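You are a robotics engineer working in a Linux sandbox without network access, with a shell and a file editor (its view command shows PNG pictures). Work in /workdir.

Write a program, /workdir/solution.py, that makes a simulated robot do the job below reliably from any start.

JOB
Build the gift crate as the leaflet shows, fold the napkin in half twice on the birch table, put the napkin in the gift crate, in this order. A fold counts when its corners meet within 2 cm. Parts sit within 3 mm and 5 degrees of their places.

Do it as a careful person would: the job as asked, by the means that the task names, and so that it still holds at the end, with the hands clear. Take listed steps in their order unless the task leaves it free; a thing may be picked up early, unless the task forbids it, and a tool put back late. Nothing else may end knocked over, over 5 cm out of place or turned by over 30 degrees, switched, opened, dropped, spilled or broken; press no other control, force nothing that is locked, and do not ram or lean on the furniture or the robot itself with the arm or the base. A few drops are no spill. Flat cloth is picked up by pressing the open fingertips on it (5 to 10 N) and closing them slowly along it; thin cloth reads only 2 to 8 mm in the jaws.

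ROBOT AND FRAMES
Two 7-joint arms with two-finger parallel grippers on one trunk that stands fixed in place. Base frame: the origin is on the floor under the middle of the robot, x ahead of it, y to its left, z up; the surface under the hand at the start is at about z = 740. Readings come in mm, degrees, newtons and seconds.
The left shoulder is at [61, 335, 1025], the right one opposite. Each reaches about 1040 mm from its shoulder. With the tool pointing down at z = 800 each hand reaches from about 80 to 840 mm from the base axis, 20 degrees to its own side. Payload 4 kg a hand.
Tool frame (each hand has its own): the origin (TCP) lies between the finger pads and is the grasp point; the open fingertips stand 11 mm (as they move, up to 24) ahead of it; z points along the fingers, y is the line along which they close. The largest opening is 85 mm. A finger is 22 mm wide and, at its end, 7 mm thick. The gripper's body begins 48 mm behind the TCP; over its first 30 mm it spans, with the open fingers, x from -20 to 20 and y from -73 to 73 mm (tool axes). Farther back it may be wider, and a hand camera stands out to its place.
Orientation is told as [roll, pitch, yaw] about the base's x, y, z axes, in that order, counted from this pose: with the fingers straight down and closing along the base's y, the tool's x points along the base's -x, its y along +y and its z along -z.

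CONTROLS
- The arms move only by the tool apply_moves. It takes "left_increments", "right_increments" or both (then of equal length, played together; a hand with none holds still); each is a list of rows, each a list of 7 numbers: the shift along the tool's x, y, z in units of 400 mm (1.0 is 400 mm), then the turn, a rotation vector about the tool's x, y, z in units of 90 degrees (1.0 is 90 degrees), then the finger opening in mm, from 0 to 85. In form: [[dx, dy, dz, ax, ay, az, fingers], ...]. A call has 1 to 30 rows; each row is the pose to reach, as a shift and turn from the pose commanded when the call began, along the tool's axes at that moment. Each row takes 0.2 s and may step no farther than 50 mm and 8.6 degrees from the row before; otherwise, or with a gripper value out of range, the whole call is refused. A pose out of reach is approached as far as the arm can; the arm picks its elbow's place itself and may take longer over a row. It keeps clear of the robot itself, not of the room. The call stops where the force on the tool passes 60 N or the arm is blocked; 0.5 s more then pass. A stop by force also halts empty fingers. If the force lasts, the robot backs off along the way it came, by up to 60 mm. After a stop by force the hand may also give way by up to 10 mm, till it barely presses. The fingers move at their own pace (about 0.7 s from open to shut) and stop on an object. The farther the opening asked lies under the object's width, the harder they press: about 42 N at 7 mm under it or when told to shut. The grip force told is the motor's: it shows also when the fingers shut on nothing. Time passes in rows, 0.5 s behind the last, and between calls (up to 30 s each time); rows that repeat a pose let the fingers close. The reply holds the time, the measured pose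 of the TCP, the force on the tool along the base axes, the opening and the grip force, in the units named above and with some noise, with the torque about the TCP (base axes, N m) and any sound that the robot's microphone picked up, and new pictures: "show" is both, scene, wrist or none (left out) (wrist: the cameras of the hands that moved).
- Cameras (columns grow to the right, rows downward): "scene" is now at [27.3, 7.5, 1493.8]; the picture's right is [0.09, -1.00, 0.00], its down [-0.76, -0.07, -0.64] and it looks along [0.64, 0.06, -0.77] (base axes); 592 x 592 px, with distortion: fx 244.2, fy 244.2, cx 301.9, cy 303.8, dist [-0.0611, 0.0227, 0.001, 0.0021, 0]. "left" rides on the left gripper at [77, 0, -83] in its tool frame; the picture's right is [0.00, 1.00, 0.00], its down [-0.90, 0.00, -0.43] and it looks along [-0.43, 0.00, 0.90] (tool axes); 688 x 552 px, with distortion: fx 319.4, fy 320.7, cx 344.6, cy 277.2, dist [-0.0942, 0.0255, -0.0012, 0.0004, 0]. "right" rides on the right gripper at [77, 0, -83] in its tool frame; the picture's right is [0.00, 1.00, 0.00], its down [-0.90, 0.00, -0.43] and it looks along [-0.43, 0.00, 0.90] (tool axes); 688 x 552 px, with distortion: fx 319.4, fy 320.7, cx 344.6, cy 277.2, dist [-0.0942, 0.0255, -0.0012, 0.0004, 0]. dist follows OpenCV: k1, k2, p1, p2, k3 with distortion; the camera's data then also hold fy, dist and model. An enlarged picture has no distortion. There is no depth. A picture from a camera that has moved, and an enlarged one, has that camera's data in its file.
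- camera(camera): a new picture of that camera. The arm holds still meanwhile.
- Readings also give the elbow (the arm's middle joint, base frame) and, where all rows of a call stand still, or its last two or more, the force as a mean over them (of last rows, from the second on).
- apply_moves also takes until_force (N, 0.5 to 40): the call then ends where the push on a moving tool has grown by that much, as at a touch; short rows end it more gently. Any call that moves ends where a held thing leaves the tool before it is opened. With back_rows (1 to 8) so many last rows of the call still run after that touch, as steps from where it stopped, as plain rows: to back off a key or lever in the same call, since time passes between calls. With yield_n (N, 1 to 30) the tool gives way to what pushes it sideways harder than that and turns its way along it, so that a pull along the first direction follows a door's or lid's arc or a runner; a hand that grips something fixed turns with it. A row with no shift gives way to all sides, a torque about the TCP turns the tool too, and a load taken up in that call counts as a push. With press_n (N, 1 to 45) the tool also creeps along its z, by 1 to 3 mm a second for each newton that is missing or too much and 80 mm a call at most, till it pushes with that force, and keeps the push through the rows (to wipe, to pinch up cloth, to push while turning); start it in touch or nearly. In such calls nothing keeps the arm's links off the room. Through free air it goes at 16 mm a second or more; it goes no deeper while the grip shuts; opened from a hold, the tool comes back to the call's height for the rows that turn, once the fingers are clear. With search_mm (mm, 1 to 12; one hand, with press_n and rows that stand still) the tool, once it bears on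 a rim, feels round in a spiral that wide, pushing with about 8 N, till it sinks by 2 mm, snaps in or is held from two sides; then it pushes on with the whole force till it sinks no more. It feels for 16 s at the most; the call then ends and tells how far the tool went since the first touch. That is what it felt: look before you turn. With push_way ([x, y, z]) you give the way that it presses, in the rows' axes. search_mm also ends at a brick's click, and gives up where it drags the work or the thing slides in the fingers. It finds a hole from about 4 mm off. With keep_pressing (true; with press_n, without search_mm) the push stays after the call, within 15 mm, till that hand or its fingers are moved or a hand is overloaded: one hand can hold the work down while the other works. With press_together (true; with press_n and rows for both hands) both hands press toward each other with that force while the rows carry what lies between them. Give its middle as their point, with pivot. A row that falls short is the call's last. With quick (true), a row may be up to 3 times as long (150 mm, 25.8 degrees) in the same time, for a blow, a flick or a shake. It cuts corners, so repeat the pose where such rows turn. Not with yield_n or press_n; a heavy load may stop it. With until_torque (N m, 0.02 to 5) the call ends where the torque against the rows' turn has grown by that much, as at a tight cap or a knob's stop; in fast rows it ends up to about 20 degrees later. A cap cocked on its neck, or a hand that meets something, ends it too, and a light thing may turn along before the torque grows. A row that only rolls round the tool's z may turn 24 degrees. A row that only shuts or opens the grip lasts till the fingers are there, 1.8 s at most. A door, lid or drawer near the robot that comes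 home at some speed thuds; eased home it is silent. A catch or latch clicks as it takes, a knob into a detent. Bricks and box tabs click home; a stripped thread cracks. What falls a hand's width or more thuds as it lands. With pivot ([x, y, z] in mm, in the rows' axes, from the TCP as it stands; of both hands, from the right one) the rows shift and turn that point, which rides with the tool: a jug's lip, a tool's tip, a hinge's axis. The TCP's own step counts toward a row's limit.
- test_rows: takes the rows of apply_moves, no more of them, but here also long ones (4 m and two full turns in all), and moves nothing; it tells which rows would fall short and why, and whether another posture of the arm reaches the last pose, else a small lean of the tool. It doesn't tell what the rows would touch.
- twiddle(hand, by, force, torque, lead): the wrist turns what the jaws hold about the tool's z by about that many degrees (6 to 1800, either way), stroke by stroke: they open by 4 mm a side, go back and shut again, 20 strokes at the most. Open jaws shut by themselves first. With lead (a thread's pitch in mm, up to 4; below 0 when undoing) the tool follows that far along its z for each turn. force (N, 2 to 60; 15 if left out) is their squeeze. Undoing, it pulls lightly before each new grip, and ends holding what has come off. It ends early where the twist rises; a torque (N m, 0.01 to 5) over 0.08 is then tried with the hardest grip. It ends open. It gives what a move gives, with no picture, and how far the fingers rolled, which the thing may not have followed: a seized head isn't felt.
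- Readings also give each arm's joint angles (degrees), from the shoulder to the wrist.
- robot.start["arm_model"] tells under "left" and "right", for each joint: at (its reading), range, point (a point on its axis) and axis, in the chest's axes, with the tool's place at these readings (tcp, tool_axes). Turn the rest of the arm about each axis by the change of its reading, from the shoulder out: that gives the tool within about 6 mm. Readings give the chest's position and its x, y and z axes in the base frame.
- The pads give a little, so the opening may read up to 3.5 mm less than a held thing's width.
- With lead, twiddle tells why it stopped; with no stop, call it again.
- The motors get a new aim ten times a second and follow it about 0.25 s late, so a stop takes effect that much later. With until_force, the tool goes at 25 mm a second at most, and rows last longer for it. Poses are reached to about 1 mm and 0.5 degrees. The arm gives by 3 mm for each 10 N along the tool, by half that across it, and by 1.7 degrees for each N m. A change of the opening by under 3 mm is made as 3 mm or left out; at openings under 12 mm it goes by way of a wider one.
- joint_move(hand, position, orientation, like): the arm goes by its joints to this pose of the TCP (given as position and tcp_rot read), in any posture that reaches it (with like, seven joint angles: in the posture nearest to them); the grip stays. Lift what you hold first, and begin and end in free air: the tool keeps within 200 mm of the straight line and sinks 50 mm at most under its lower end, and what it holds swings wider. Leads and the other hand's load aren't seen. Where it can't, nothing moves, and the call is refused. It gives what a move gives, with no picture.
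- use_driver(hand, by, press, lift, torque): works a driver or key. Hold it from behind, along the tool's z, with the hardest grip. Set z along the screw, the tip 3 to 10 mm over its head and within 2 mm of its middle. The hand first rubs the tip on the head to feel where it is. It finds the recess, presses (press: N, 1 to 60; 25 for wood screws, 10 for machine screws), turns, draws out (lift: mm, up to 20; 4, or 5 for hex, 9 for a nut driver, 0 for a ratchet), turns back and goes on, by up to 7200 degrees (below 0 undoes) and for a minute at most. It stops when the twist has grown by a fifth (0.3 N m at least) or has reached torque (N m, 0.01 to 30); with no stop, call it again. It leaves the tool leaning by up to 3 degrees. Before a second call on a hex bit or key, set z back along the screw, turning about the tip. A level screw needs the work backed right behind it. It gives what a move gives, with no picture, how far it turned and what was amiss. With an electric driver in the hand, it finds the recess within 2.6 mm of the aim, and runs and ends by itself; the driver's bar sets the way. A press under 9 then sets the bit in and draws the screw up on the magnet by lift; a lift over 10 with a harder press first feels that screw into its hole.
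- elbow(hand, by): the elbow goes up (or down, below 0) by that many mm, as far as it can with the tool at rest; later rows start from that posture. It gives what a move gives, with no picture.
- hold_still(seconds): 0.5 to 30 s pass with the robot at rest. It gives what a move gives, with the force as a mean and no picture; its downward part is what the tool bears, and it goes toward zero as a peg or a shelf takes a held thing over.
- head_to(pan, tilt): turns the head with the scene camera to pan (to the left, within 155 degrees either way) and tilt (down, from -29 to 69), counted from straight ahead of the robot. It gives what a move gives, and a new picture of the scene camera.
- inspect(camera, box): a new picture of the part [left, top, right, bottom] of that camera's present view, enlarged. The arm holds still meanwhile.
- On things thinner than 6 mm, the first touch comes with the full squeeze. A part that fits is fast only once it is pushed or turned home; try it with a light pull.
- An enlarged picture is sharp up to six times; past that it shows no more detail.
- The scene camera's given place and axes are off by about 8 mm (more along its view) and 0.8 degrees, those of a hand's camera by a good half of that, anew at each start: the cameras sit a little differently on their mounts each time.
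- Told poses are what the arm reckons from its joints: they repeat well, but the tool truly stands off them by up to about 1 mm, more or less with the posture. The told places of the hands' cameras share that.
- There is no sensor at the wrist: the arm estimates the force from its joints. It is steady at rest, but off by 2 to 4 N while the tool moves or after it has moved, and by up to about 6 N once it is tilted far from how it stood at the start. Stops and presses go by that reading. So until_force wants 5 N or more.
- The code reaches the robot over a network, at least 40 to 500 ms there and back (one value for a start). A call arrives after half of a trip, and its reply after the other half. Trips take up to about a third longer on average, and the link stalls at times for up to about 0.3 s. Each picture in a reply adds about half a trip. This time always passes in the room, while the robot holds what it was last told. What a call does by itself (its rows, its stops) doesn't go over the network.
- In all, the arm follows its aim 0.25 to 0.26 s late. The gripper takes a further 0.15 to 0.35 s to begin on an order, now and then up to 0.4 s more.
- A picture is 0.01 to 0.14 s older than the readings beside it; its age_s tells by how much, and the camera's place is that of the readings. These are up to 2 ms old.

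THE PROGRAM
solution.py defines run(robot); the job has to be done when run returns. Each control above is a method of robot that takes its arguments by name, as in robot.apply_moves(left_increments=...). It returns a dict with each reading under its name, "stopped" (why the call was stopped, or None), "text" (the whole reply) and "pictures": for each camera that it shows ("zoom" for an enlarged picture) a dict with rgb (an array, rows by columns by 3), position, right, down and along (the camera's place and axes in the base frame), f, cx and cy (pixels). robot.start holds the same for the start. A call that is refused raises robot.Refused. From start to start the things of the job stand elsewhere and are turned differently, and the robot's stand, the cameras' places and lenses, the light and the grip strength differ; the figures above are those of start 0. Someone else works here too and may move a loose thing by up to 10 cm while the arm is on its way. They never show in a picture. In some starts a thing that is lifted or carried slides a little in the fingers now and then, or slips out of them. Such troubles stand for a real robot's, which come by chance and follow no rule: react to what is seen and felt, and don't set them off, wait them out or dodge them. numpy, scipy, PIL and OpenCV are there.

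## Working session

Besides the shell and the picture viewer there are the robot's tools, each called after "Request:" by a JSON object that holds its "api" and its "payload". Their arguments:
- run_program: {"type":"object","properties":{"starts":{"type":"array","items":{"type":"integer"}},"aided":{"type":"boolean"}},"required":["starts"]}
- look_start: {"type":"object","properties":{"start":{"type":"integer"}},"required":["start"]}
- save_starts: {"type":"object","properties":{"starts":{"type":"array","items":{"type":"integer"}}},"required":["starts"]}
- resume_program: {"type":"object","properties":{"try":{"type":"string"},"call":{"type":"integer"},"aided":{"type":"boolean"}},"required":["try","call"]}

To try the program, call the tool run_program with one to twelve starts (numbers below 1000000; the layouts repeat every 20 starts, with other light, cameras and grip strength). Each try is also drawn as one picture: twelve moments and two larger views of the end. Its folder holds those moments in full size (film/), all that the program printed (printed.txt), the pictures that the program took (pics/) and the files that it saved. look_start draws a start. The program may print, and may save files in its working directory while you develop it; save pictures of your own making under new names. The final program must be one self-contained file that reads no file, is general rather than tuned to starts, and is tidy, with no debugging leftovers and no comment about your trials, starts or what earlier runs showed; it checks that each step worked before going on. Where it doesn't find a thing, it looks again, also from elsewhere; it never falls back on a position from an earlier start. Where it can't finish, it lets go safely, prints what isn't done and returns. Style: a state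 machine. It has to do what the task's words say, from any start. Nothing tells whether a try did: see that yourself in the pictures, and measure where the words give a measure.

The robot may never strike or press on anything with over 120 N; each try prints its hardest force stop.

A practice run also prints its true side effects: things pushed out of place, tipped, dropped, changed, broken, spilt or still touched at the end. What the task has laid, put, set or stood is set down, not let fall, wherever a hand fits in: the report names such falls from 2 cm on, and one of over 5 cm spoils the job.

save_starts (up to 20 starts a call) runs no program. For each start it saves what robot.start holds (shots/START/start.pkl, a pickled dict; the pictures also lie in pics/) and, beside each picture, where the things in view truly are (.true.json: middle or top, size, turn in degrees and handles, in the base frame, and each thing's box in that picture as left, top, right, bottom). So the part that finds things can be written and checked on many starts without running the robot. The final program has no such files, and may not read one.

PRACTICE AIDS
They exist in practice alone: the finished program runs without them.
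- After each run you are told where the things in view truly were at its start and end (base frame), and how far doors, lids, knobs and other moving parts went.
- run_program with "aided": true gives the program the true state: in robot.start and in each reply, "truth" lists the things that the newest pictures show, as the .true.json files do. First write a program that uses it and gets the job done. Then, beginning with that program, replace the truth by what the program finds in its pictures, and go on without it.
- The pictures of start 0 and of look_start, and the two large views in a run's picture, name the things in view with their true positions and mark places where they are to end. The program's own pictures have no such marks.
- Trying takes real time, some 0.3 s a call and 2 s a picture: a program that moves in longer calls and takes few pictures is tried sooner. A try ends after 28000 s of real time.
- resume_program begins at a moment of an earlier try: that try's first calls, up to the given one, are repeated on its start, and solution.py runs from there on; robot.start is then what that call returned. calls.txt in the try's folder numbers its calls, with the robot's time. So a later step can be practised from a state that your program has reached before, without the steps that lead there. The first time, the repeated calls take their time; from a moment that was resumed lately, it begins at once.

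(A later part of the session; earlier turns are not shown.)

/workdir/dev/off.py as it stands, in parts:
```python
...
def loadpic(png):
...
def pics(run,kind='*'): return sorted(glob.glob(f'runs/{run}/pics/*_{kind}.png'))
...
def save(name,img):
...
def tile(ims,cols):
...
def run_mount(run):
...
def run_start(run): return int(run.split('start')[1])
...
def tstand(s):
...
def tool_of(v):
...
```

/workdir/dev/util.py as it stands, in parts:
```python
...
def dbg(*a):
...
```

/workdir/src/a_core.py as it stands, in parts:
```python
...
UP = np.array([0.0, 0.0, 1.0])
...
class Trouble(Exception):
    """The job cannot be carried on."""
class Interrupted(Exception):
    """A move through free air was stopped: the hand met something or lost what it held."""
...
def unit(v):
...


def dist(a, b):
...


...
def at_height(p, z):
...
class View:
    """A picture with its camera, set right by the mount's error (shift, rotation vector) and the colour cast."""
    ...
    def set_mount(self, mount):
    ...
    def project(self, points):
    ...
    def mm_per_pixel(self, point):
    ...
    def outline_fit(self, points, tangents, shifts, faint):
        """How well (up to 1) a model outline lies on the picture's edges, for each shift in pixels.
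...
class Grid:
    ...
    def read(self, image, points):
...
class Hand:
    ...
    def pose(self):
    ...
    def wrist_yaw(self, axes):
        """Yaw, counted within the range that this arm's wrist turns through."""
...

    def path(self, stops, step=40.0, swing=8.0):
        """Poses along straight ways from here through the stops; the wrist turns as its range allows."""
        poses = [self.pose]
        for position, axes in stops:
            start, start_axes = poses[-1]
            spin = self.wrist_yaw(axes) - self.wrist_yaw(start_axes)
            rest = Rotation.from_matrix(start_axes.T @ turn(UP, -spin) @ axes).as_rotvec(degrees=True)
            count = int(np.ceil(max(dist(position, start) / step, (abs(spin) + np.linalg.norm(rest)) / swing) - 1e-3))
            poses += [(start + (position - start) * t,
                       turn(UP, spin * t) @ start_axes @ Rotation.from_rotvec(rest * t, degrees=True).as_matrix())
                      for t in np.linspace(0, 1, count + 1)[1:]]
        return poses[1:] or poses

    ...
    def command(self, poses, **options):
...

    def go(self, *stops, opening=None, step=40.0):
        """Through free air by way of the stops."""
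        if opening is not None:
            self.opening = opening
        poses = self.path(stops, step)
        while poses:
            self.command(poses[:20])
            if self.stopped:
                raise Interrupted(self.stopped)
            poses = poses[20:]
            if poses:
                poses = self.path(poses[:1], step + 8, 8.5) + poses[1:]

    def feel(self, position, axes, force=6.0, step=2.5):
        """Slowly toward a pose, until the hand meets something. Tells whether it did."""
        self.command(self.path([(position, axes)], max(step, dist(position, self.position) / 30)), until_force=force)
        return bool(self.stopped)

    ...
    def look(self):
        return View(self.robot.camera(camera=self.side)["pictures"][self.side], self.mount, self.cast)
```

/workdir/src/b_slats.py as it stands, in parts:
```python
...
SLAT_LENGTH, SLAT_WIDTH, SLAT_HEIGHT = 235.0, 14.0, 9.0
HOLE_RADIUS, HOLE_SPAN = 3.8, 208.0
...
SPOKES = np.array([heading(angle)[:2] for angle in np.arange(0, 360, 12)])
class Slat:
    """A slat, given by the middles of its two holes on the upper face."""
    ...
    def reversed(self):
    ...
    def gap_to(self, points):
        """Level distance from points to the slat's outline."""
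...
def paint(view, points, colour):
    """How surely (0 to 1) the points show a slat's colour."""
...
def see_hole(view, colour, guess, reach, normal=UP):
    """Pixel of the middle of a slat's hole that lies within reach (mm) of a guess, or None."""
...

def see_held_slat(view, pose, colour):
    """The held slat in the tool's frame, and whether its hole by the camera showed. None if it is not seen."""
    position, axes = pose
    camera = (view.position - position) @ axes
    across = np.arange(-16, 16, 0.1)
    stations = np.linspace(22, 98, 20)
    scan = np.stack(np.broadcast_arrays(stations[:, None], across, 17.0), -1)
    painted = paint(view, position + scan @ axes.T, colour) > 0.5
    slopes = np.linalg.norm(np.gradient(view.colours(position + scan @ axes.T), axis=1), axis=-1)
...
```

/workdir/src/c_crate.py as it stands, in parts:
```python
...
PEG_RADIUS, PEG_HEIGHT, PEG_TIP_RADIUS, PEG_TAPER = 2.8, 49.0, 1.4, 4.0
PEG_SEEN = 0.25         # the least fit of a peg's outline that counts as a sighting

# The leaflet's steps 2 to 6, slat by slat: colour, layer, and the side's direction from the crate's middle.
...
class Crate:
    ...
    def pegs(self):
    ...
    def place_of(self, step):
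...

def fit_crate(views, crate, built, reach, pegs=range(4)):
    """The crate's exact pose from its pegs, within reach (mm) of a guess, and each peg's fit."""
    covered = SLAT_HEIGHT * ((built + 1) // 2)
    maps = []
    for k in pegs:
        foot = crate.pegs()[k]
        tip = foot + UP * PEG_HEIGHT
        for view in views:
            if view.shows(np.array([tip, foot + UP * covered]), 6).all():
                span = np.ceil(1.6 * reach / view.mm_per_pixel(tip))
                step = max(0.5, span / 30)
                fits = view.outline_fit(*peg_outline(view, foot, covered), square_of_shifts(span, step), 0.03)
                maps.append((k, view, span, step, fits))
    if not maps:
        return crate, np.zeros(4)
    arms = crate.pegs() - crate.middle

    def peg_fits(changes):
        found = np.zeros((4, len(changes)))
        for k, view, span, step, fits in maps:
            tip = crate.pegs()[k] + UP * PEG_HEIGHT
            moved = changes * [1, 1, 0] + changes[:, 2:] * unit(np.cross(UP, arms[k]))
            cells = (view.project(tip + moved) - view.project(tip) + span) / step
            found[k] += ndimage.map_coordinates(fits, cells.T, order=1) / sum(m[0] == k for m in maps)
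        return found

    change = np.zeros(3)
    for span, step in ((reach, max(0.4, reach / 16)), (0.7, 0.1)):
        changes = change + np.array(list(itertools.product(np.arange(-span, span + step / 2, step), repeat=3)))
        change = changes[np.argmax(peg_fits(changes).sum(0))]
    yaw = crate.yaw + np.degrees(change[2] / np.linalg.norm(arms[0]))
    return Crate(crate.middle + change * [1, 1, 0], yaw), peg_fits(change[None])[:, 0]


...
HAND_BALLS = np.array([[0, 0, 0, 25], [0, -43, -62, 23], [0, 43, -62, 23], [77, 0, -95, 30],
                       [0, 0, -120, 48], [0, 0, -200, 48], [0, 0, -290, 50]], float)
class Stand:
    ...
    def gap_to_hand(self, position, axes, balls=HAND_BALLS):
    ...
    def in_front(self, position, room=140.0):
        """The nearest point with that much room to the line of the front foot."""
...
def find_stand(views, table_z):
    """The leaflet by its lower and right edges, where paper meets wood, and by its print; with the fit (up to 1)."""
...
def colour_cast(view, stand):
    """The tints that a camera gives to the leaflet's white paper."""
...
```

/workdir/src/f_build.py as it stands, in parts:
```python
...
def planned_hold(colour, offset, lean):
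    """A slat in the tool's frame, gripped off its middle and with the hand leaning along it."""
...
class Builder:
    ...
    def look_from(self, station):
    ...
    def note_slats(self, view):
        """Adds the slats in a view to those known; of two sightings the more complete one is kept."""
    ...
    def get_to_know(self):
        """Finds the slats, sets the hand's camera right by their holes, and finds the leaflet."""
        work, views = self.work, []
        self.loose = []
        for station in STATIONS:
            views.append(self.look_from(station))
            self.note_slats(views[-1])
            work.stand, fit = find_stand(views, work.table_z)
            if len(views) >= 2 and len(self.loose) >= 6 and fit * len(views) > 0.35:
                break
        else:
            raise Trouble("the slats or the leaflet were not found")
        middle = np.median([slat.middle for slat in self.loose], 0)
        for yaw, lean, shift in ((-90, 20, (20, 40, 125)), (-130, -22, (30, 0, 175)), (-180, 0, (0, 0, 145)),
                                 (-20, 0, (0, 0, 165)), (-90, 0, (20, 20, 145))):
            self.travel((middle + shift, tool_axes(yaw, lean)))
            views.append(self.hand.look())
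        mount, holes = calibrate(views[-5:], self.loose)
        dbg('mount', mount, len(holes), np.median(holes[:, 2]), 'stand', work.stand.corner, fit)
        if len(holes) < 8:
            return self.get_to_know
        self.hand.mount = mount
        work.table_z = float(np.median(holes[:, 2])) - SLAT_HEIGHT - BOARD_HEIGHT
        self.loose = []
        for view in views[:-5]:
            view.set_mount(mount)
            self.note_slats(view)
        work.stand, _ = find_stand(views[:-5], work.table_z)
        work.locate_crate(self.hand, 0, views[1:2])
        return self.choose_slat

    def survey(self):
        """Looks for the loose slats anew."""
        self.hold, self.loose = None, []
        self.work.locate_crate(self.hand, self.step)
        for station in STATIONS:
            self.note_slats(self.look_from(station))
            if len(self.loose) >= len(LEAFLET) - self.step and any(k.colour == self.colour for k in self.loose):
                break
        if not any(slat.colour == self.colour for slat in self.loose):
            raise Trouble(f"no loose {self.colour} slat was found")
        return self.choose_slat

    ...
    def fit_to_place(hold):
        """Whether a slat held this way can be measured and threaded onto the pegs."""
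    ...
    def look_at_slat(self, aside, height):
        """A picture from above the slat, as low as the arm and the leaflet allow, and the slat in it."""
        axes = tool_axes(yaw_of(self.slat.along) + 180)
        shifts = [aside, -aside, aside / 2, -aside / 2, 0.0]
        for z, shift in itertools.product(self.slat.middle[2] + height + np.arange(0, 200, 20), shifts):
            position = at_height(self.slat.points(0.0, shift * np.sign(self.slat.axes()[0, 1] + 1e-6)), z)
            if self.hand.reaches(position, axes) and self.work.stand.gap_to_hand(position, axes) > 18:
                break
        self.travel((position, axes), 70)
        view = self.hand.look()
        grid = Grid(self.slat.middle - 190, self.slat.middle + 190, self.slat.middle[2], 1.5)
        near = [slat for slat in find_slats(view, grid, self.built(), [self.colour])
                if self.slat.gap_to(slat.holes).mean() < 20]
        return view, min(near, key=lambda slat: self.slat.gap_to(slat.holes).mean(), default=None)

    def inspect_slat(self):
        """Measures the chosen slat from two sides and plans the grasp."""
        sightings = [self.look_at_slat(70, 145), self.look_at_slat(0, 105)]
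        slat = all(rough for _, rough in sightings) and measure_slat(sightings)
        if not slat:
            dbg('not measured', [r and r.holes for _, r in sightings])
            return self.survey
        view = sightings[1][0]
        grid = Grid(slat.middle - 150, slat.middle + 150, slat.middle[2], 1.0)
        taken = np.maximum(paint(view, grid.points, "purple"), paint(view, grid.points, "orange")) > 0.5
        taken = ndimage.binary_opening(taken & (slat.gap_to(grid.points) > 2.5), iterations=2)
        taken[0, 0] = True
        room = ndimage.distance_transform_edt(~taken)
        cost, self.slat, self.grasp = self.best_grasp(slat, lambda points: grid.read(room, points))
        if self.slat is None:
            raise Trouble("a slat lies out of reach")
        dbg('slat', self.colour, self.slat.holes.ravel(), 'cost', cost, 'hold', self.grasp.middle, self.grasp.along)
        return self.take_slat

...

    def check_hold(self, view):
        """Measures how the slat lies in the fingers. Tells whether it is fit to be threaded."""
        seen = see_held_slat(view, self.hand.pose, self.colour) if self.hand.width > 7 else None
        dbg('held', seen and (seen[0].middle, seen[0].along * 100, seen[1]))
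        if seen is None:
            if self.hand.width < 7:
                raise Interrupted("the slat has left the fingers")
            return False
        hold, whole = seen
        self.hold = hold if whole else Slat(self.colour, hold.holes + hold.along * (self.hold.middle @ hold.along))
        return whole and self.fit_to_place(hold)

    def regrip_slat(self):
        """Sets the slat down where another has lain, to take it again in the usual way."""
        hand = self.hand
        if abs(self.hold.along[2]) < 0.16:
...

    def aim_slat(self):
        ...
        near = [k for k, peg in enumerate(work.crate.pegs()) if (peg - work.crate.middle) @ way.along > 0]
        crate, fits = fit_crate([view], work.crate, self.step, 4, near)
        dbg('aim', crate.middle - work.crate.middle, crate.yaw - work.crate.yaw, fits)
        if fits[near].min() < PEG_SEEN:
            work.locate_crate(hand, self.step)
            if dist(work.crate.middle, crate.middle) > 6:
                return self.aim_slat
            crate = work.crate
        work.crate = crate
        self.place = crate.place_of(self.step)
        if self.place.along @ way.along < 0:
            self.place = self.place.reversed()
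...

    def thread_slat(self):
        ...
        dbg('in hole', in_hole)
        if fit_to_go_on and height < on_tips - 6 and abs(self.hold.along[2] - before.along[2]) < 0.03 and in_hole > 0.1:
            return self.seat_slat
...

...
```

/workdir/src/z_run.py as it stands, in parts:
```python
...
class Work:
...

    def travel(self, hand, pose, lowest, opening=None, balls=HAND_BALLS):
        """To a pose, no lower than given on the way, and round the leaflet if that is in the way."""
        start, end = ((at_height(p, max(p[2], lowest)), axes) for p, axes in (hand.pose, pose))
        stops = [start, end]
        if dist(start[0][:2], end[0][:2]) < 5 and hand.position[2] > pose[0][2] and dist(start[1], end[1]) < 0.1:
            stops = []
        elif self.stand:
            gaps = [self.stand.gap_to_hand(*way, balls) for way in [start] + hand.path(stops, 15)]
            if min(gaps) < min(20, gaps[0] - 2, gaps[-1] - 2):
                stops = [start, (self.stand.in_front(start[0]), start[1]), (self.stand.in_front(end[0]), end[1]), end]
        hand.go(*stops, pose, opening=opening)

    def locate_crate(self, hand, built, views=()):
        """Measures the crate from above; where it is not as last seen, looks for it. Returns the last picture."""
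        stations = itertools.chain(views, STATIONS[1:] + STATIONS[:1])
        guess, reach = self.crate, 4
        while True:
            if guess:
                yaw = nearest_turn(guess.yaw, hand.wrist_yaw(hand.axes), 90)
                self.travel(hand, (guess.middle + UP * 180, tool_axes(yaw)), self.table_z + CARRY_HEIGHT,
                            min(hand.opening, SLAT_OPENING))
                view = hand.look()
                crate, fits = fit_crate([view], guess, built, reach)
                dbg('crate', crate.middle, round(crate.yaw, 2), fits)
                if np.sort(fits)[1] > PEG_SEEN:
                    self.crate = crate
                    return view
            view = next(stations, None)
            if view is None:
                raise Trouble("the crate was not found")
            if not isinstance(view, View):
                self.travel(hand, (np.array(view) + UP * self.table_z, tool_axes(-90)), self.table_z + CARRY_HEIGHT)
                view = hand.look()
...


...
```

View /workdir/v/a.png

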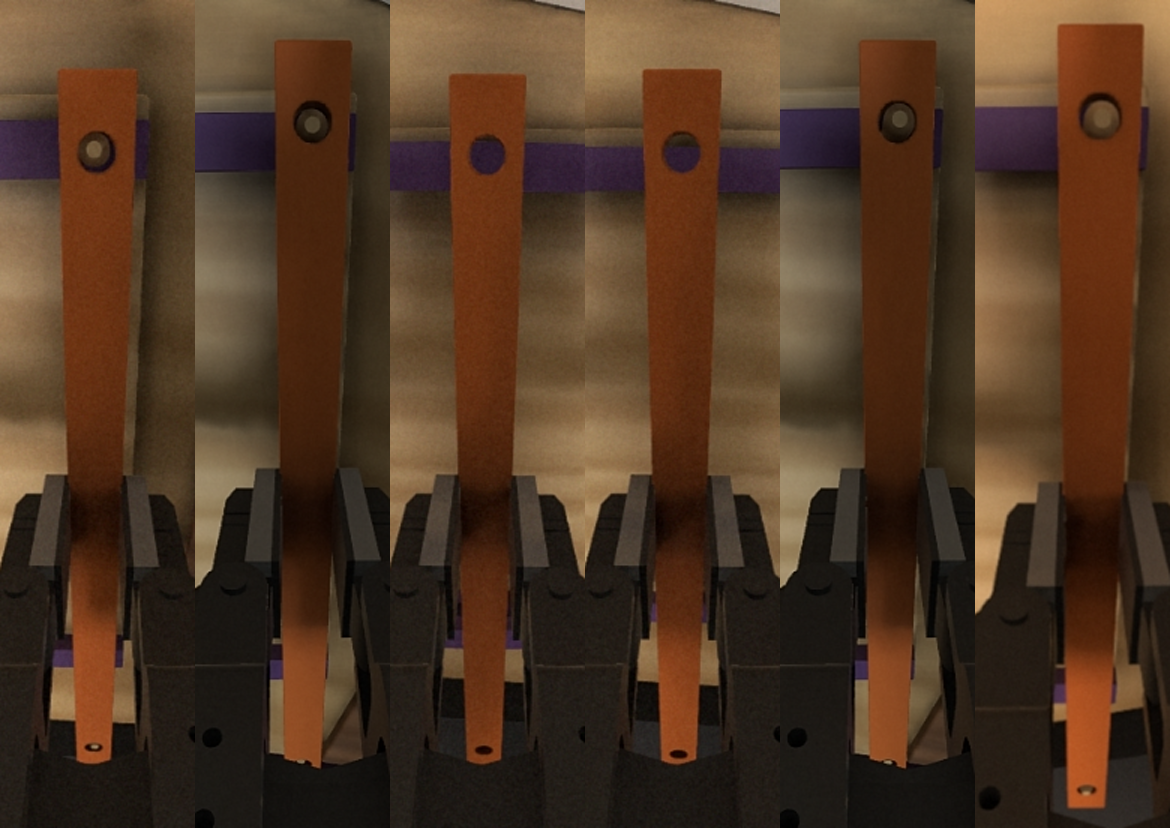

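```bash
cd /workdir && python3 - <<'E'
p='src/b_slats.py'; s=open(p).read()
a=s.index('def see_held_slat')
s=s[:a]+'''def centre_line(view, pose, colour):
    """Points in the tool's frame on the held slat's upper face: its apparent width tells how far off it is."""
    position, axes = pose
    camera = (view.position - position) @ axes
    across = np.arange(-18, 18, 0.1)
    centres = []
    for station in (*np.arange(-105, -54, 4.0), *np.arange(22, 99, 5.0)):
        scan = np.stack(np.broadcast_arrays(station + np.linspace(-2, 2, 5)[:, None], across, 17.0), -1)
        scan = position + scan @ axes.T
        runs, _ = ndimage.label(paint(view, scan, colour).mean(0) > 0.5)
        run = np.flatnonzero(runs == runs[len(runs) // 2])
        half = int(22 * view.mm_per_pixel(scan[2, len(runs) // 2]))
        if not runs[len(runs) // 2] or run[0] < half or run[-1] >= len(runs) - half or len(run) < 70:
            continue
        colours, edges = view.colours(scan).mean(0), []
        for k in run[[0, -1]]:
            window = colours[k - half:k + half + 1]
            slope = np.maximum(np.gradient(window @ (window[-1] - window[0])), 0)
            edges.append(np.average(across[k - half:k + half + 1], weights=slope ** 3 + 1e-9))
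        centres.append(camera + ([station, np.mean(edges), 17.0] - camera) * SLAT_WIDTH / (edges[1] - edges[0]))
    return np.array(centres)


def see_held_slat(view, pose, expected):
    """The held slat in the tool's frame, and whether its hole by the camera showed. None if it is not seen."""
    position, axes = pose
    centres = centre_line(view, pose, expected.colour)
    if len(centres) < 8:
        return None
    x, y, z = centres.T
    aside, down = (stats.theilslopes(v, x, method="joint") for v in (y, z))
    tilt = np.sign(down.slope) * max(0.0, abs(down.slope) - 0.015)
    along = unit([1.0, aside.slope, tilt])
    root = np.array([0.0, aside.intercept, down.intercept + (down.slope - tilt) * 70])
    face = axes @ Slat(expected.colour, [root, root + along]).axes(-UP)
    guesses = position + (root + along * np.arange(40.0, 104.0)[:, None]) @ axes.T
    rims = [view.outline_fit(guess + HOLE_RADIUS * SPOKES @ face.T[:2], SPOKES @ [face[:, 1], -face[:, 0]],
                             np.zeros(2), 0.15) for guess in guesses]
    guess = guesses[np.argmax(rims)]
    pixel = see_hole(view, expected.colour, guess, 2, face[:, 2])
    if pixel is None:
        near = root + along * expected.holes[1, 0]
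    else:
        ray = view.ray(pixel)
        hole = view.position + ray * ((guess - view.position) @ face[:, 2]) / (ray @ face[:, 2])
        near = root + along * (((hole - position) @ axes - root) @ along)
    return Slat(expected.colour, [near - along * HOLE_SPAN, near]), pixel is not None
'''
open(p,'w').write(s)
E
cat > dev/t5.py <<'E'
exec(open('dev/off.py').read())
for run,L in pickle.load(open('dev/held.pkl','rb')).items():
    m=run_mount(run); cast=colour_cast(View(loadpic(pics(run,'right')[2]),m),tstand(run_start(run)))
    o=[]
    for p,c in L:
        v=View(loadpic(p),m,cast); C=centre_line(v,tool_of(v),c); h,ok=see_held_slat(v,tool_of(v),planned_hold(c,18,0))
        o.append([stats.theilslopes(C[:,2],C[:,0]).slope*100,h.middle[2],h.along[1]*100,h.middle[1],len(C),ok])
    o=np.array(o); print(run,np.round(o[:,0],1),'z',o[:,1].min().round(1),o[:,1].max().round(1),'yaw sd',o[:,2].std().round(2),'y sd',o[:,3].std().round(2),o[:,4].min(),o[:,5].mean())
E
python3 dev/t5.py
```

```text
010_start0 [-0.7 -1.1  0.1 -0.4  1.  -0.3  0.5  0.   0.7  0.4  0.9  0.6  0.2 -0.9  0.5  0.1  0.5  0.4 -0.6 -0.2] z 15.6 18.7 yaw sd 0.09 y sd 0.03 28.0 1.0
011_start41 [ 0.1 -0.   0.3  0.5  0.7  0.2  1.3  0.9  1.2  0.8  1.4  1.  -0.2  0.   0.7  0.2 -0.9 -1.6 -0.9 -1.1  0.2  0.2] z 16.0 19.6 yaw sd 0.14 y sd 0.04 28.0 1.0
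011_start44 [ 0.2 -0.3 -0.8 -1.6  0.5 -0.   1.   1.4  1.2  1.3  1.2  1.1  0.8  0.6  0.6  0.1  1.7  0.5  2.   0.2 -0.7 -1.5  0.6  0.6  0.9  1.1] z 12.0 19.2 yaw sd 0.1 y sd 0.05 25.0 1.0
011_start46 [-0.4 -0.7 -2.8 -2.6  1.2  0.2  0.3  0.3 -0.  -0.1 -0.9 -0.5  0.3 -0.1 -0.4 -0.2 -0.4 -0.2 -0.2 -0.1] z 15.2 18.3 yaw sd 0.1 y sd 0.03 24.0 1.0
011_start48 [ 0.1 -0.6 21.8  0.6  0.6  1.   0.9  0.6 15.9  0.2  0.3  0.2  0.9  0.8  0.9  0.9  1. ] z -1.5 17.4 yaw sd 0.69 y sd 0.62 28.0 1.0
011_start50 [-1.2 -1.4  6.7 -0.4 -0.2 -0.8 -0.4 -1.1 15.2 -0.9 -0.6 -0.2 -0.4 -0.7 -0.3 -1.1 -0.4 -0.1 -0.8  0.3] z 3.4 18.6 yaw sd 0.3 y sd 0.28 24.0 1.0
011_start53 [-0.  -1.   0.6 -0.   2.7  0.5  3.5  1.2 -0.3 -1.1  0.2 -0.3  0.2 -0.3] z 16.7 19.6 yaw sd 0.11 y sd 0.05 28.0 1.0
011_start55 [-0.7 -1.  -1.4 -0.8] z 17.3 18.8 yaw sd 0.02 y sd 0.02 28.0 1.0
011_start56 [ 2.2  0.9  0.2  0.1  0.2  0.1 -2.8 -4.6 -0.1  0.3  1.   0.7  1.7  1.2 -2.7 -3.   0.5  1.   0.3  0. ] z 15.6 18.8 yaw sd 0.12 y sd 0.05 25.0 1.0
```

```bash
cd /workdir && cat > dev/t6.py <<'E'
exec(open('dev/off.py').read())
H=pickle.load(open('dev/held.pkl','rb')); ims=[]
for run,k in (('011_start48',2),('011_start48',8),('011_start50',2),('011_start50',8),('011_start56',7),('011_start53',6)):
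    m=run_mount(run); cast=colour_cast(View(loadpic(pics(run,'right')[2]),m),tstand(run_start(run))); p,c=H[run][k]
    v=View(loadpic(p),m,cast); C=centre_line(v,tool_of(v),c); print(run,np.round(C.T[1:,::2],1))
    ims.append(cv2.resize(v.rgb[330:,290:400],None,fx=2,fy=2,interpolation=cv2.INTER_CUBIC))
save('v/a.png',tile(ims,6))
E
python3 dev/t6.py
```

```text
011_start48 [[  3.2   3.1   3.    2.9   2.7  -0.1  -0.   -0.1  -0.   -0.    0.    0.   -0.   -0. ]
 [-17.2 -15.6 -14.5 -13.1 -11.9  16.7  16.4  17.2  16.8  16.7  16.5  16.6  16.6  16.5]]
011_start48 [[  3.4   3.2   3.1   3.    2.9   0.2   0.2  -0.1  -0.2  -0.2  -0.2  -0.2  -0.3  -0.3]
 [-15.5 -14.3 -13.3 -12.2 -10.9  17.6  16.7  17.7  18.1  17.7  17.2  17.4  17.   17.4]]
011_start50 [[  0.2  -0.1   2.7   2.5   2.3   2.1   1.8  -0.1  -0.1  -0.   -0.   -0.1  -0.1  -0.1]
 [ 30.1  20.4 -22.7 -21.1 -18.2 -14.1  -8.9  18.1  18.   18.   18.7  18.3  18.4  17.8]]
011_start50 [[ -0.3   2.5   2.3   2.1   1.8   1.5   0.    0.1   0.1   0.1   0.2   0.2   0.3]
 [ 25.5 -24.4 -22.1 -19.8 -13.8  -9.5  16.1  16.2  15.7  15.8  17.   16.4  16. ]]
011_start56 [[-0.   0.  -0.   0.   0.  -0.1 -0.1 -0.3 -0.3 -0.2 -0.3 -0.3 -0.3 -0.3]
 [22.3 20.8 22.1 21.5 21.  20.5 21.6 17.6 16.  15.1 15.1 14.6 13.9 12.7]]
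011_start53 [[-0.1 -0.1 -0.2 -0.2 -0.3 -0.1 -0.1 -0.4 -0.4 -0.4 -0.4 -0.5 -0.6 -0.6]
 [12.2 12.5 11.8 12.2 12.7 16.7 18.  18.9 19.9 19.6 18.5 18.6 16.5 17.1]]
```

View /workdir/v/a.png

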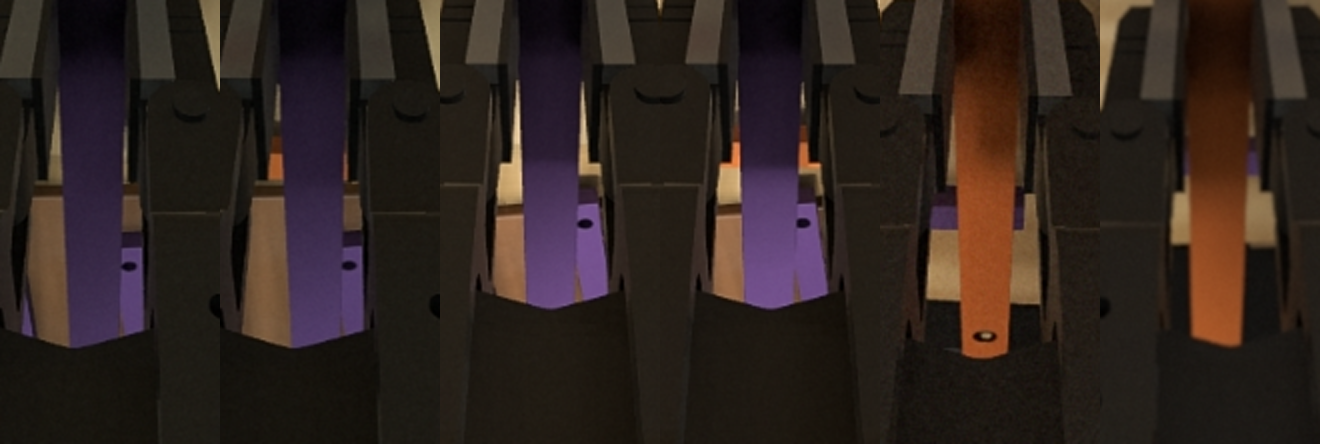

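```bash
cd /workdir && python3 - <<'E'
p='src/b_slats.py'; s=open(p).read()
s=s.replace('''    return np.array(centres)
''','''    centres = np.reshape(centres, (-1, 3))
    near = centres[centres[:, 0] > 0]
    return centres[abs(centres[:, 1] - np.median(near[:, 1])) < 1.0] if len(near) else near
''')
open(p,'w').write(s)

p='src/a_core.py'; s=open(p).read()
s=s.replace('''    def path(self, stops, step=40.0, swing=8.0):
        """Poses along straight ways from here through the stops; the wrist turns as its range allows."""
''','''    def over_shoulder_zone(self, position, axes):
        """The pose, raised if the arm cannot fold so far."""
        wrist = position - 309.5 * axes[:, 2] - self.shoulder
        if np.linalg.norm(wrist) < 255:
            position = position + UP * (np.sqrt(255 ** 2 - wrist[0] ** 2 - wrist[1] ** 2) - wrist[2])
        return position, axes

    def path(self, stops, step=40.0, swing=8.0):
        """Poses along straight ways from here through the stops; the wrist turns as its range allows."""
''')
a=s.index('    def go(self'); b=s.index('    def feel(self')
s=s[:a]+'''    def go(self, *stops, opening=None, step=40.0):
        """Through free air by way of the stops."""
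        if opening is not None:
            self.opening = opening
        poses = [self.over_shoulder_zone(*pose) for pose in self.path(stops, step)]
        while poses:
            chunk, poses = poses[:14], poses[14:]
            self.command(self.path(chunk, 49.0, 8.5)[:30])
            if self.stopped:
                raise Interrupted(self.stopped)
            if dist(self.position, chunk[-1][0]) > 12 or dist(self.axes, chunk[-1][1]) > 0.15:
                raise Interrupted("the arm fell short")

'''+s[b:]
s=s.replace('''[self.side], self.mount, self.cast)
''','''[self.side], self.mount, self.cast)

    def look_closer(self, view, points, margin):
        """An enlarged picture round the points, with a margin in pixels."""
        pixels, size = view.project(points), np.array([view.width, view.height], float)
        low, high = pixels.min(0) - margin, pixels.max(0) + margin
        half = size / 2 * np.clip(((high - low) / size).max(), 1 / 6, 1)
        middle = np.clip((low + high) / 2, half, size - half)
        box = [int(round(v)) for v in (*(middle - half), *(middle + half))]
        return View(self.robot.inspect(camera=self.side, box=box)["pictures"]["zoom"], self.mount, self.cast)
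''')
open(p,'w').write(s)

p='src/c_crate.py'; s=open(p).read()
s=s.replace('''PEG_SEEN = 0.25         # the least fit of a peg's outline that counts as a sighting
''','')
open(p,'w').write(s)

p='src/f_build.py'; s=open(p).read()
s=s.replace("len(self.loose) >= 6 and fit * len(views) > 0.35:","len(self.loose) >= 6 and fit > 0.5:")
s=s.replace('''            views.append(self.look_from(station))
            self.note_slats(views[-1])
            work.stand, fit = find_stand(views, work.table_z)
            if len(views) >= 2 and len(self.loose) >= 6 and fit > 0.5:
                break
        else:
            raise Trouble("the slats or the leaflet were not found")
''','''            views.append(self.look_from(station))
            self.note_slats(views[-1])
            if len(views) >= 2 and len(self.loose) >= 6:
                stand, fit = find_stand(views, work.table_z)
                if fit > 0.5:
                    break
        else:
            raise Trouble("the slats or the leaflet were not found")
        work.stand, self.hand.cast = stand, colour_cast(views[1], stand)
''')
s=s.replace('''            view.set_mount(mount)
            self.note_slats(view)
''','''            view.set_mount(mount)
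            view.cast = self.hand.cast
            self.note_slats(view)
''')
s=s.replace("dbg('mount', mount, len(holes), np.median(holes[:, 2]), 'stand', work.stand.corner, fit)","dbg('mount', mount, len(holes), np.median(holes[:, 2]), 'stand', work.stand.corner, fit, self.hand.cast)")
s=s.replace("self.hold, self.loose = None, []","self.hold, self.loose, self.blocked = None, [], []")
s=s.replace("sightings = [self.look_at_slat(70, 145), self.look_at_slat(0, 105)]","""tries = self.work.visits["inspect_slat"]
        sightings = [self.look_at_slat(55 * (-1) ** tries, 145), self.look_at_slat(0, 100 + 10 * tries)]""")
s=s.replace('''        return view, min(near, key=lambda slat: self.slat.gap_to(slat.holes).mean(), default=None)
''','''        seen = min(near, key=lambda slat: self.slat.gap_to(slat.holes).mean(), default=None)
        if seen and dist(seen.middle, self.slat.middle) > 10:
            self.slat, self.blocked = seen if seen.along @ self.slat.along > 0 else seen.reversed(), []
        return view, seen
''')
s=s.replace("self.travel((position, axes), 70)","self.travel((position, axes), 80)")
a=s.index('    def check_hold'); b=s.index('    def regrip_slat')
s=s[:a]+'''    def check_hold(self, view):
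        """Measures how the slat lies in the fingers. Tells whether it is fit to be threaded."""
        if self.hand.width < 7:
            raise Interrupted("the slat has left the fingers")
        self.hold, whole = see_held_slat(view, self.hand.pose, self.hold) or (self.hold, False)
        dbg('held', self.hold.middle, self.hold.along * 100, whole)
        return whole and self.fit_to_place(self.hold)

'''+s[b:]
s=s.replace('''        crate, fits = fit_crate([view], work.crate, self.step, 4, near)
        dbg('aim', crate.middle - work.crate.middle, crate.yaw - work.crate.yaw, fits)
        if fits[near].min() < PEG_SEEN:
            work.locate_crate(hand, self.step)
            if dist(work.crate.middle, crate.middle) > 6:
                return self.aim_slat
            crate = work.crate
        work.crate = crate
        self.place = crate.place_of(self.step)
''','''        if not work.measure_crate(hand, view, work.crate, self.step, 4, near):
            work.locate_crate(hand, self.step)
            if dist(work.crate.place_of(self.step).holes, side.holes) > 6:
                return self.aim_slat
        self.place = work.crate.place_of(self.step)
''')
s=s.replace("before.along[2]) < 0.03","before.along[2]) < 0.045")
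open(p,'w').write(s)

p='src/z_run.py'; s=open(p).read()
a=s.index('    def travel'); b=s.index('    def locate_crate')
s=s[:a]+'''    def travel(self, hand, pose, lowest, opening=None, balls=HAND_BALLS):
        """To a pose, no lower than given on the way. Goes round the leaflet, and makes wide turns in the open."""
        start, end = ((at_height(p, max(p[2], lowest)), axes) for p, axes in (hand.pose, pose))
        spin = abs(hand.wrist_yaw(end[1]) - hand.wrist_yaw(start[1]))
        stops = [start, end]
        if dist(start[0][:2], end[0][:2]) < 5 and hand.position[2] > pose[0][2] and dist(start[1], end[1]) < 0.1:
            stops = []
        elif self.stand:
            if spin > 60 and min(dist(p[:2], hand.shoulder[:2]) for p in (start[0], end[0])) < 320:
                open_spot = self.stand.in_front(np.array([450.0, end[0][1], max(start[0][2], end[0][2])]))
                stops = [start, (open_spot, start[1]), (open_spot, end[1]), end]
            gaps = [self.stand.gap_to_hand(*way, balls) for way in [start] + hand.path(stops, 15)]
            if min(gaps) < min(20, gaps[0] - 2, gaps[-1] - 2):
                stops[1:1] = [(self.stand.in_front(start[0]), start[1])]
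                stops[-1:-1] = [(self.stand.in_front(end[0]), end[1])]
        hand.go(*stops, pose, opening=opening)

    def measure_crate(self, hand, view, guess, built, reach, pegs=(0, 1, 2, 3)):
        """Takes the crate's pose from its pegs, enlarging them if they are faint. Tells whether they showed."""
        crate, fits = fit_crate([view], guess, built, reach, pegs)
        dbg('crate', crate.middle, round(crate.yaw, 2), fits)
        if np.median(fits) < 0.3 or (len(pegs) == 2 and fits.min() < 0.3):
            zooms = [hand.look_closer(view, np.array([foot, foot + UP * PEG_HEIGHT]), 60)
                     for foot in guess.pegs()[list(pegs)]]
            crate, fits = fit_crate(zooms, guess, built, reach, pegs)
            dbg('crate zoom', crate.middle, round(crate.yaw, 2), fits)
            if np.sort(fits)[len(pegs) // 4] < 0.22:
                return False
        self.crate = crate
        return True

'''+s[b:]
s=s.replace('''                crate, fits = fit_crate([view], guess, built, reach)
                dbg('crate', crate.middle, round(crate.yaw, 2), fits)
                if np.sort(fits)[1] > PEG_SEEN:
                    self.crate = crate
                    return view
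''','''                if self.measure_crate(hand, view, guess, built, reach):
                    return view
''')
open(p,'w').write(s)
p='src/c_crate.py'; s=open(p).read()
s=s.replace("def fit_crate(views, crate, built, reach, pegs=range(4)):","def fit_crate(views, crate, built, reach, pegs):")
s=s.replace("return crate, np.zeros(4)","return crate, np.zeros(len(pegs))").replace("peg_fits(change[None])[:, 0]","peg_fits(change[None])[list(pegs), 0]")
open(p,'w').write(s)
E
python3 dev/t5.py | cut -c1-200 | sed -n '5,6p'; cat src/*.py dev/util.py > solution.py; python3 -c "import solution"
```

```text
011_start48 [ 0.1 -0.6 -0.2  0.6  0.6  1.   0.9  0.6 -0.4  0.2  0.3  0.2  0.9  0.8  0.9  0.9  1. ] z 15.9 17.4 yaw sd 0.15 y sd 0.04 18.0 1.0
011_start50 [-1.2 -1.4 -1.1 -0.4 -0.2 -0.8 -0.4 -1.1 -0.9 -0.9 -0.6 -0.2 -0.4 -0.7 -0.3 -1.1 -0.4 -0.1 -0.8  0.3] z 15.6 18.6 yaw sd 0.19 y sd 0.05 16.0 1.0
```

Request:
{"api": "run_program", "payload": {"starts": [48,53,55,66,64,79], "aided": true}}

```text
start 48: the program ran to its end; ended at 480 s after 302 calls; force stops 0; side effects: none; picture: runs/012_start48/film.png
truly, at the start (base frame, mm): gift crate middle [404.0, -46.0, 770.0], turned -92.0 degrees; purple slat middle [237.0, -272.0, 752.0], turned 94.0 degrees; purple slat middle [284.0, -320.0, 752.0], turned -90.0 degrees; orange slat middle [461.0, -318.0, 752.0], turned -90.0 degrees; orange slat middle [497.0, -320.0, 752.0], turned -90.0 degrees; purple slat middle [319.0, -322.0, 752.0], turned -90.0 degrees; purple slat middle [355.0, -318.0, 752.0], turned -90.0 degrees; orange slat middle [532.0, -322.0, 752.0], turned -90.0 degrees; orange slat middle [707.0, -320.0, 744.0], turned -62.0 degrees; purple slat middle [390.0, -320.0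, 752.0], turned -90.0 degrees; purple slat middle [426.0, -322.0, 752.0], turned -90.0 degrees; napkin middle [657.0, 411.0, 759.0], its own corners [[565.0, 490.0, 745.0], [593.0, 310.0, 756.0], [746.0, 329.0, 745.0], [724.0, 509.0, 745.0]], 30% lying open; birch table top [498.0, 100.0, 740.0], turned -90.0 degrees; gift crate top [404.0, -46.0, 751.0], turned -92.0 degrees; crate leaflet middle [666.0, 60.0, 873.0], turned -91.0 degrees; slat board middle [408.0, -320.0, 744.0], turned -90.0 degrees
truly, at the end (base frame, mm): gift crate middle [405.0, -46.0, 770.0], turned -92.0 degrees; purple slat middle [302.0, -41.0, 791.0], turned 88.0 degrees; purple slat middle [509.0, -50.0, 791.0], turned -93.0 degrees; orange slat middle [410.0, 58.0, 764.0], turned 177.0 degrees; orange slat middle [400.0, -149.0, 764.0], turned 178.0 degrees; purple slat middle [510.0, -50.0, 773.0], turned -92.0 degrees; purple slat middle [301.0, -41.0, 773.0], turned -92.0 degrees; orange slat middle [410.0, 58.0, 782.0], turned 178.0 degrees; orange slat middle [401.0, -150.0, 782.0], turned 178.0 degrees; purple slat middle [509.0, -50.0, 755.0], turned -92.0 degrees; purple slat middle [302.0, -41.0, 755.0], turned -92.0 degrees; napkin middle [657.0, 411.0, 759.0], its own corners [[565.0, 490.0, 745.0], [593.0, 310.0, 756.0], [746.0, 329.0, 745.0], [724.0, 509.0, 745.0]], 30% lying open; birch table top [498.0, 100.0, 740.0], turned -90.0 degrees; gift crate top [405.0, -46.0, 751.0], turned -92.0 degrees; crate leaflet middle [666.0, 60.0, 873.0], turned -91.0 degrees; slat board middle [408.0, -320.0, 744.0], turned -90.0 degrees

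start 53: the program ran to its end; ended at 481 s after 298 calls; force stops 0; side effects: none; picture: runs/012_start53/film.png
truly, at the start (base frame, mm): gift crate middle [437.0, -53.0, 770.0], turned -92.0 degrees; purple slat middle [298.0, -445.0, 752.0], turned -91.0 degrees; purple slat middle [334.0, -370.0, 752.0], turned -90.0 degrees; orange slat middle [511.0, -368.0, 752.0], turned -90.0 degrees; orange slat middle [547.0, -370.0, 752.0], turned -90.0 degrees; purple slat middle [369.0, -372.0, 752.0], turned -90.0 degrees; purple slat middle [405.0, -368.0, 752.0], turned -90.0 degrees; orange slat middle [582.0, -372.0, 752.0], turned -90.0 degrees; orange slat middle [626.0, -350.0, 752.0], turned 93.0 degrees; purple slat middle [440.0, -370.0, 752.0], turned -90.0 degrees; purple slat middle [476.0, -372.0, 752.0], turned -90.0 degrees; napkin middle [700.0, 406.0, 759.0], its own corners [[664.0, 521.0, 745.0], [593.0, 354.0, 756.0], [733.0, 289.0, 745.0], [809.0, 453.0, 745.0]], 30% lying open; birch table top [548.0, 50.0, 740.0], turned -90.0 degrees; gift crate top [437.0, -53.0, 751.0], turned -92.0 degrees; slat board middle [458.0, -370.0, 744.0], turned -90.0 degrees; crate leaflet middle [714.0, 4.0, 873.0], turned -93.0 degrees
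truly, at the end (base frame, mm): gift crate middle [437.0, -53.0, 770.0], turned -91.0 degrees; purple slat middle [541.0, -55.0, 791.0], turned -91.0 degrees; purple slat middle [333.0, -51.0, 791.0], turned -91.0 degrees; orange slat middle [438.0, 51.0, 764.0], turned 179.0 degrees; orange slat middle [434.0, -157.0, 764.0], turned 179.0 degrees; purple slat middle [333.0, -51.0, 773.0], turned -91.0 degrees; purple slat middle [541.0, -54.0, 773.0], turned -91.0 degrees; orange slat middle [439.0, 51.0, 782.0], turned 179.0 degrees; orange slat middle [435.0, -157.0, 782.0], turned -1.0 degrees; purple slat middle [540.0, -54.0, 755.0], turned -91.0 degrees; purple slat middle [332.0, -51.0, 755.0], turned -91.0 degrees; napkin middle [700.0, 406.0, 759.0], its own corners [[664.0, 521.0, 745.0], [593.0, 354.0, 756.0], [733.0, 289.0, 745.0], [809.0, 453.0, 745.0]], 30% lying open; birch table top [548.0, 50.0, 740.0], turned -90.0 degrees; gift crate top [437.0, -53.0, 751.0], turned -91.0 degrees; crate leaflet middle [714.0, 4.0, 873.0], turned -93.0 degrees; slat board middle [458.0, -370.0, 744.0], turned -90.0 degrees

start 55: the program ran to its end; ended at 389 s after 293 calls; force stops 0; side effects: none; picture: runs/012_start55/film.png
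truly, at the start (base frame, mm): gift crate middle [433.0, -24.0, 770.0], turned -86.0 degrees; purple slat middle [302.0, -312.0, 752.0], turned -93.0 degrees; purple slat middle [337.0, -316.0, 752.0], turned -93.0 degrees; orange slat middle [515.0, -322.0, 752.0], turned -93.0 degrees; orange slat middle [550.0, -326.0, 752.0], turned -93.0 degrees; purple slat middle [373.0, -320.0, 752.0], turned -93.0 degrees; purple slat middle [408.0, -317.0, 752.0], turned -93.0 degrees; orange slat middle [585.0, -330.0, 752.0], turned -93.0 degrees; orange slat middle [655.0, -403.0, 749.0], turned -78.0 degrees; purple slat middle [444.0, -321.0, 752.0], turned -93.0 degrees; purple slat middle [479.0, -325.0, 752.0], turned -93.0 degrees; napkin middle [700.0, 444.0, 759.0], its own corners [[596.0, 504.0, 745.0], [657.0, 332.0, 756.0], [804.0, 380.0, 745.0], [748.0, 552.0, 745.0]], 30% lying open; birch table top [548.0, 100.0, 740.0], turned -90.0 degrees; gift crate top [433.0, -24.0, 751.0], turned -86.0 degrees; slat board middle [461.0, -322.0, 744.0], turned -93.0 degrees; crate leaflet middle [726.0, 45.0, 873.0], turned -90.0 degrees
truly, at the end (base frame, mm): gift crate middle [434.0, -23.0, 770.0], turned -86.0 degrees; purple slat middle [331.0, -30.0, 791.0], turned -86.0 degrees; purple slat middle [539.0, -17.0, 791.0], turned -86.0 degrees; orange slat middle [427.0, 80.0, 764.0], turned -176.0 degrees; orange slat middle [440.0, -127.0, 764.0], turned -177.0 degrees; purple slat middle [331.0, -29.0, 773.0], turned -86.0 degrees; purple slat middle [539.0, -17.0, 773.0], turned -86.0 degrees; orange slat middle [428.0, 81.0, 782.0], turned -176.0 degrees; orange slat middle [441.0, -127.0, 782.0], turned -177.0 degrees; purple slat middle [538.0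, -17.0, 755.0], turned -86.0 degrees; purple slat middle [331.0, -30.0, 755.0], turned -86.0 degrees; napkin middle [700.0, 444.0, 759.0], its own corners [[596.0, 504.0, 745.0], [657.0, 332.0, 756.0], [804.0, 380.0, 745.0], [748.0, 552.0, 745.0]], 30% lying open; birch table top [548.0, 100.0, 740.0], turned -90.0 degrees; gift crate top [434.0, -23.0, 751.0], turned -86.0 degrees; crate leaflet middle [726.0, 45.0, 873.0], turned -90.0 degrees; slat board middle [461.0, -322.0, 744.0], turned -93.0 degrees

start 66: the program ran to its end; ended at 541 s after 377 calls; force stops 0; side effects: none; picture: runs/012_start66/film.png
truly, at the start (base frame, mm): gift crate middle [388.0, -170.0, 770.0], turned -110.0 degrees; purple slat middle [224.0, -502.0, 744.0], turned 88.0 degrees; purple slat middle [284.0, -470.0, 752.0], turned -90.0 degrees; orange slat middle [461.0, -468.0, 752.0], turned -90.0 degrees; orange slat middle [497.0, -470.0, 752.0], turned -90.0 degrees; purple slat middle [319.0, -472.0, 752.0], turned -90.0 degrees; purple slat middle [355.0, -468.0, 752.0], turned -90.0 degrees; orange slat middle [532.0, -472.0, 752.0], turned -90.0 degrees; orange slat middle [700.0, -472.0, 744.0], turned 117.0 degrees; purple slat middle [390.0, -470.0, 752.0], turned -90.0 degrees; purple slat middle [426.0, -472.0, 752.0], turned -90.0 degrees; napkin middle [656.0, 244.0, 759.0], its own corners [[577.0, 334.0, 745.0], [578.0, 152.0, 756.0], [732.0, 149.0, 745.0], [737.0, 330.0, 745.0]], 30% lying open; birch table top [498.0, -50.0, 740.0], turned -90.0 degrees; gift crate top [388.0, -170.0, 751.0], turned -110.0 degrees; crate leaflet middle [677.0, -93.0, 873.0], turned -89.0 degrees; slat board middle [408.0, -470.0, 744.0],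 turned -90.0 degrees
truly, at the end (base frame, mm): gift crate middle [388.0, -172.0, 770.0], turned -110.0 degrees; purple slat middle [291.0, -136.0, 791.0], turned 70.0 degrees; purple slat middle [485.0, -208.0, 791.0], turned -110.0 degrees; orange slat middle [424.0, -75.0, 764.0], turned 160.0 degrees; orange slat middle [352.0, -269.0, 764.0], turned 160.0 degrees; purple slat middle [486.0, -208.0, 773.0], turned -110.0 degrees; purple slat middle [290.0, -136.0, 773.0], turned -110.0 degrees; orange slat middle [424.0, -74.0, 782.0], turned 160.0 degrees; orange slat middle [352.0, -270.0, 782.0], turned -20.0 degrees; purple slat middle [290.0, -137.0, 755.0], turned -110.0 degrees; purple slat middle [486.0, -208.0, 755.0], turned -110.0 degrees; napkin middle [656.0, 244.0, 759.0], its own corners [[577.0, 334.0, 745.0], [578.0, 152.0, 756.0], [732.0, 149.0, 745.0], [737.0, 330.0, 745.0]], 30% lying open; birch table top [498.0, -50.0, 740.0], turned -90.0 degrees; gift crate top [388.0, -172.0, 751.0], turned -110.0 degrees; crate leaflet middle [677.0, -93.0, 873.0], turned -89.0 degrees; slat board middle [408.0, -470.0, 744.0], turned -90.0 degrees

start 64: the program ran to its end; ended at 523 s after 305 calls; force stops 0; side effects: none; picture: runs/012_start64/film.png
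truly, at the start (base frame, mm): gift crate middle [381.0, -112.0, 770.0], turned -106.0 degrees; purple slat middle [248.0, -418.0, 752.0], turned -90.0 degrees; purple slat middle [284.0, -420.0, 752.0], turned -90.0 degrees; orange slat middle [461.0, -418.0, 752.0], turned -90.0 degrees; orange slat middle [497.0, -420.0, 752.0], turned -90.0 degrees; purple slat middle [319.0, -422.0, 752.0], turned -90.0 degrees; purple slat middle [355.0, -418.0, 752.0], turned -90.0 degrees; orange slat middle [532.0, -422.0, 752.0], turned -90.0 degrees; orange slat middle [673.0, -349.0, 749.0], turned -20.0 degrees; purple slat middle [390.0, -420.0, 752.0], turned -90.0 degrees; purple slat middle [426.0, -422.0, 752.0], turned -90.0 degrees; napkin middle [589.0, 286.0, 759.0], its own corners [[514.0, 380.0, 745.0], [508.0, 198.0, 756.0], [662.0, 188.0, 745.0], [674.0, 370.0, 745.0]], 30% lying open; birch table top [498.0, 0.0, 740.0], turned -90.0 degrees; gift crate top [381.0, -112.0, 751.0], turned -106.0 degrees; slat board middle [408.0, -420.0, 744.0], turned -90.0 degrees; crate leaflet middle [676.0, -49.0, 873.0], turned -89.0 degrees
truly, at the end (base frame, mm): gift crate middle [381.0, -111.0, 770.0], turned -106.0 degrees; purple slat middle [282.0, -82.0, 791.0], turned -106.0 degrees; purple slat middle [482.0, -140.0, 791.0], turned 74.0 degrees; orange slat middle [411.0, -11.0, 764.0], turned 164.0 degrees; orange slat middle [352.0, -210.0, 764.0], turned 164.0 degrees; purple slat middle [281.0, -82.0, 773.0], turned -106.0 degrees; purple slat middle [481.0, -139.0, 773.0], turned -106.0 degrees; orange slat middle [410.0, -12.0, 782.0], turned 164.0 degrees; orange slat middle [352.0, -210.0, 782.0], turned 164.0 degrees; purple slat middle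 [481.0, -140.0, 755.0], turned -106.0 degrees; purple slat middle [281.0, -82.0, 755.0], turned -106.0 degrees; napkin middle [589.0, 286.0, 759.0], its own corners [[514.0, 380.0, 745.0], [508.0, 198.0, 756.0], [662.0, 188.0, 745.0], [674.0, 370.0, 745.0]], 30% lying open; birch table top [498.0, 0.0, 740.0], turned -90.0 degrees; gift crate top [381.0, -111.0, 751.0], turned -106.0 degrees; crate leaflet middle [676.0, -49.0, 873.0], turned -89.0 degrees; slat board middle [408.0, -420.0, 744.0], turned -90.0 degrees

start 79: the program ran to its end; ended at 496 s after 315 calls; force stops 0; side effects: none; picture: runs/012_start79/film.png
truly, at the start (base frame, mm): gift crate middle [451.0, -59.0, 770.0], turned -77.0 degrees; purple slat middle [298.0, -368.0, 752.0], turned -90.0 degrees; purple slat middle [334.0, -370.0, 752.0], turned -90.0 degrees; orange slat middle [511.0, -368.0, 752.0], turned -90.0 degrees; orange slat middle [547.0, -370.0, 752.0], turned -90.0 degrees; purple slat middle [369.0, -372.0, 752.0], turned -90.0 degrees; purple slat middle [405.0, -368.0, 752.0], turned -90.0 degrees; orange slat middle [739.0, -352.0, 744.0], turned 67.0 degrees; orange slat middle [602.0, -467.0, 752.0], turned 78.0 degrees; purple slat middle [440.0, -370.0, 752.0], turned -90.0 degrees; purple slat middle [476.0, -372.0, 752.0], turned -90.0 degrees; napkin middle [723.0, 342.0, 759.0], its own corners [[662.0, 445.0, 745.0], [630.0, 266.0, 756.0], [782.0, 235.0, 745.0], [819.0, 413.0, 745.0]], 30% lying open; birch table top [548.0, 50.0, 740.0], turned -90.0 degrees; gift crate top [451.0, -59.0, 751.0], turned -77.0 degrees; slat board middle [458.0, -370.0, 744.0], turned -90.0 degrees; crate leaflet middle [713.0, -3.0, 873.0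], turned -87.0 degrees
truly, at the end (base frame, mm): gift crate middle [451.0, -59.0, 770.0], turned -77.0 degrees; purple slat middle [350.0, -81.0, 791.0], turned 103.0 degrees; purple slat middle [552.0, -36.0, 791.0], turned -77.0 degrees; orange slat middle [427.0, 43.0, 764.0], turned -167.0 degrees; orange slat middle [474.0, -160.0, 764.0], turned -167.0 degrees; purple slat middle [350.0, -81.0, 773.0], turned -77.0 degrees; purple slat middle [552.0, -35.0, 773.0], turned -77.0 degrees; orange slat middle [474.0, -160.0, 782.0], turned 13.0 degrees; orange slat middle [428.0, 43.0, 782.0], turned 13.0 degrees; purple slat middle [552.0, -35.0, 755.0], turned -77.0 degrees; purple slat middle [350.0, -81.0, 755.0], turned 103.0 degrees; napkin middle [723.0, 342.0, 759.0], its own corners [[662.0, 445.0, 745.0], [630.0, 266.0, 756.0], [782.0, 235.0, 745.0], [819.0, 413.0, 745.0]], 30% lying open; birch table top [548.0, 50.0, 740.0], turned -90.0 degrees; gift crate top [451.0, -59.0, 751.0], turned -77.0 degrees; crate leaflet middle [713.0, -3.0, 873.0], turned -87.0 degrees; slat board middle [458.0, -370.0, 744.0], turned -90.0 degrees
```

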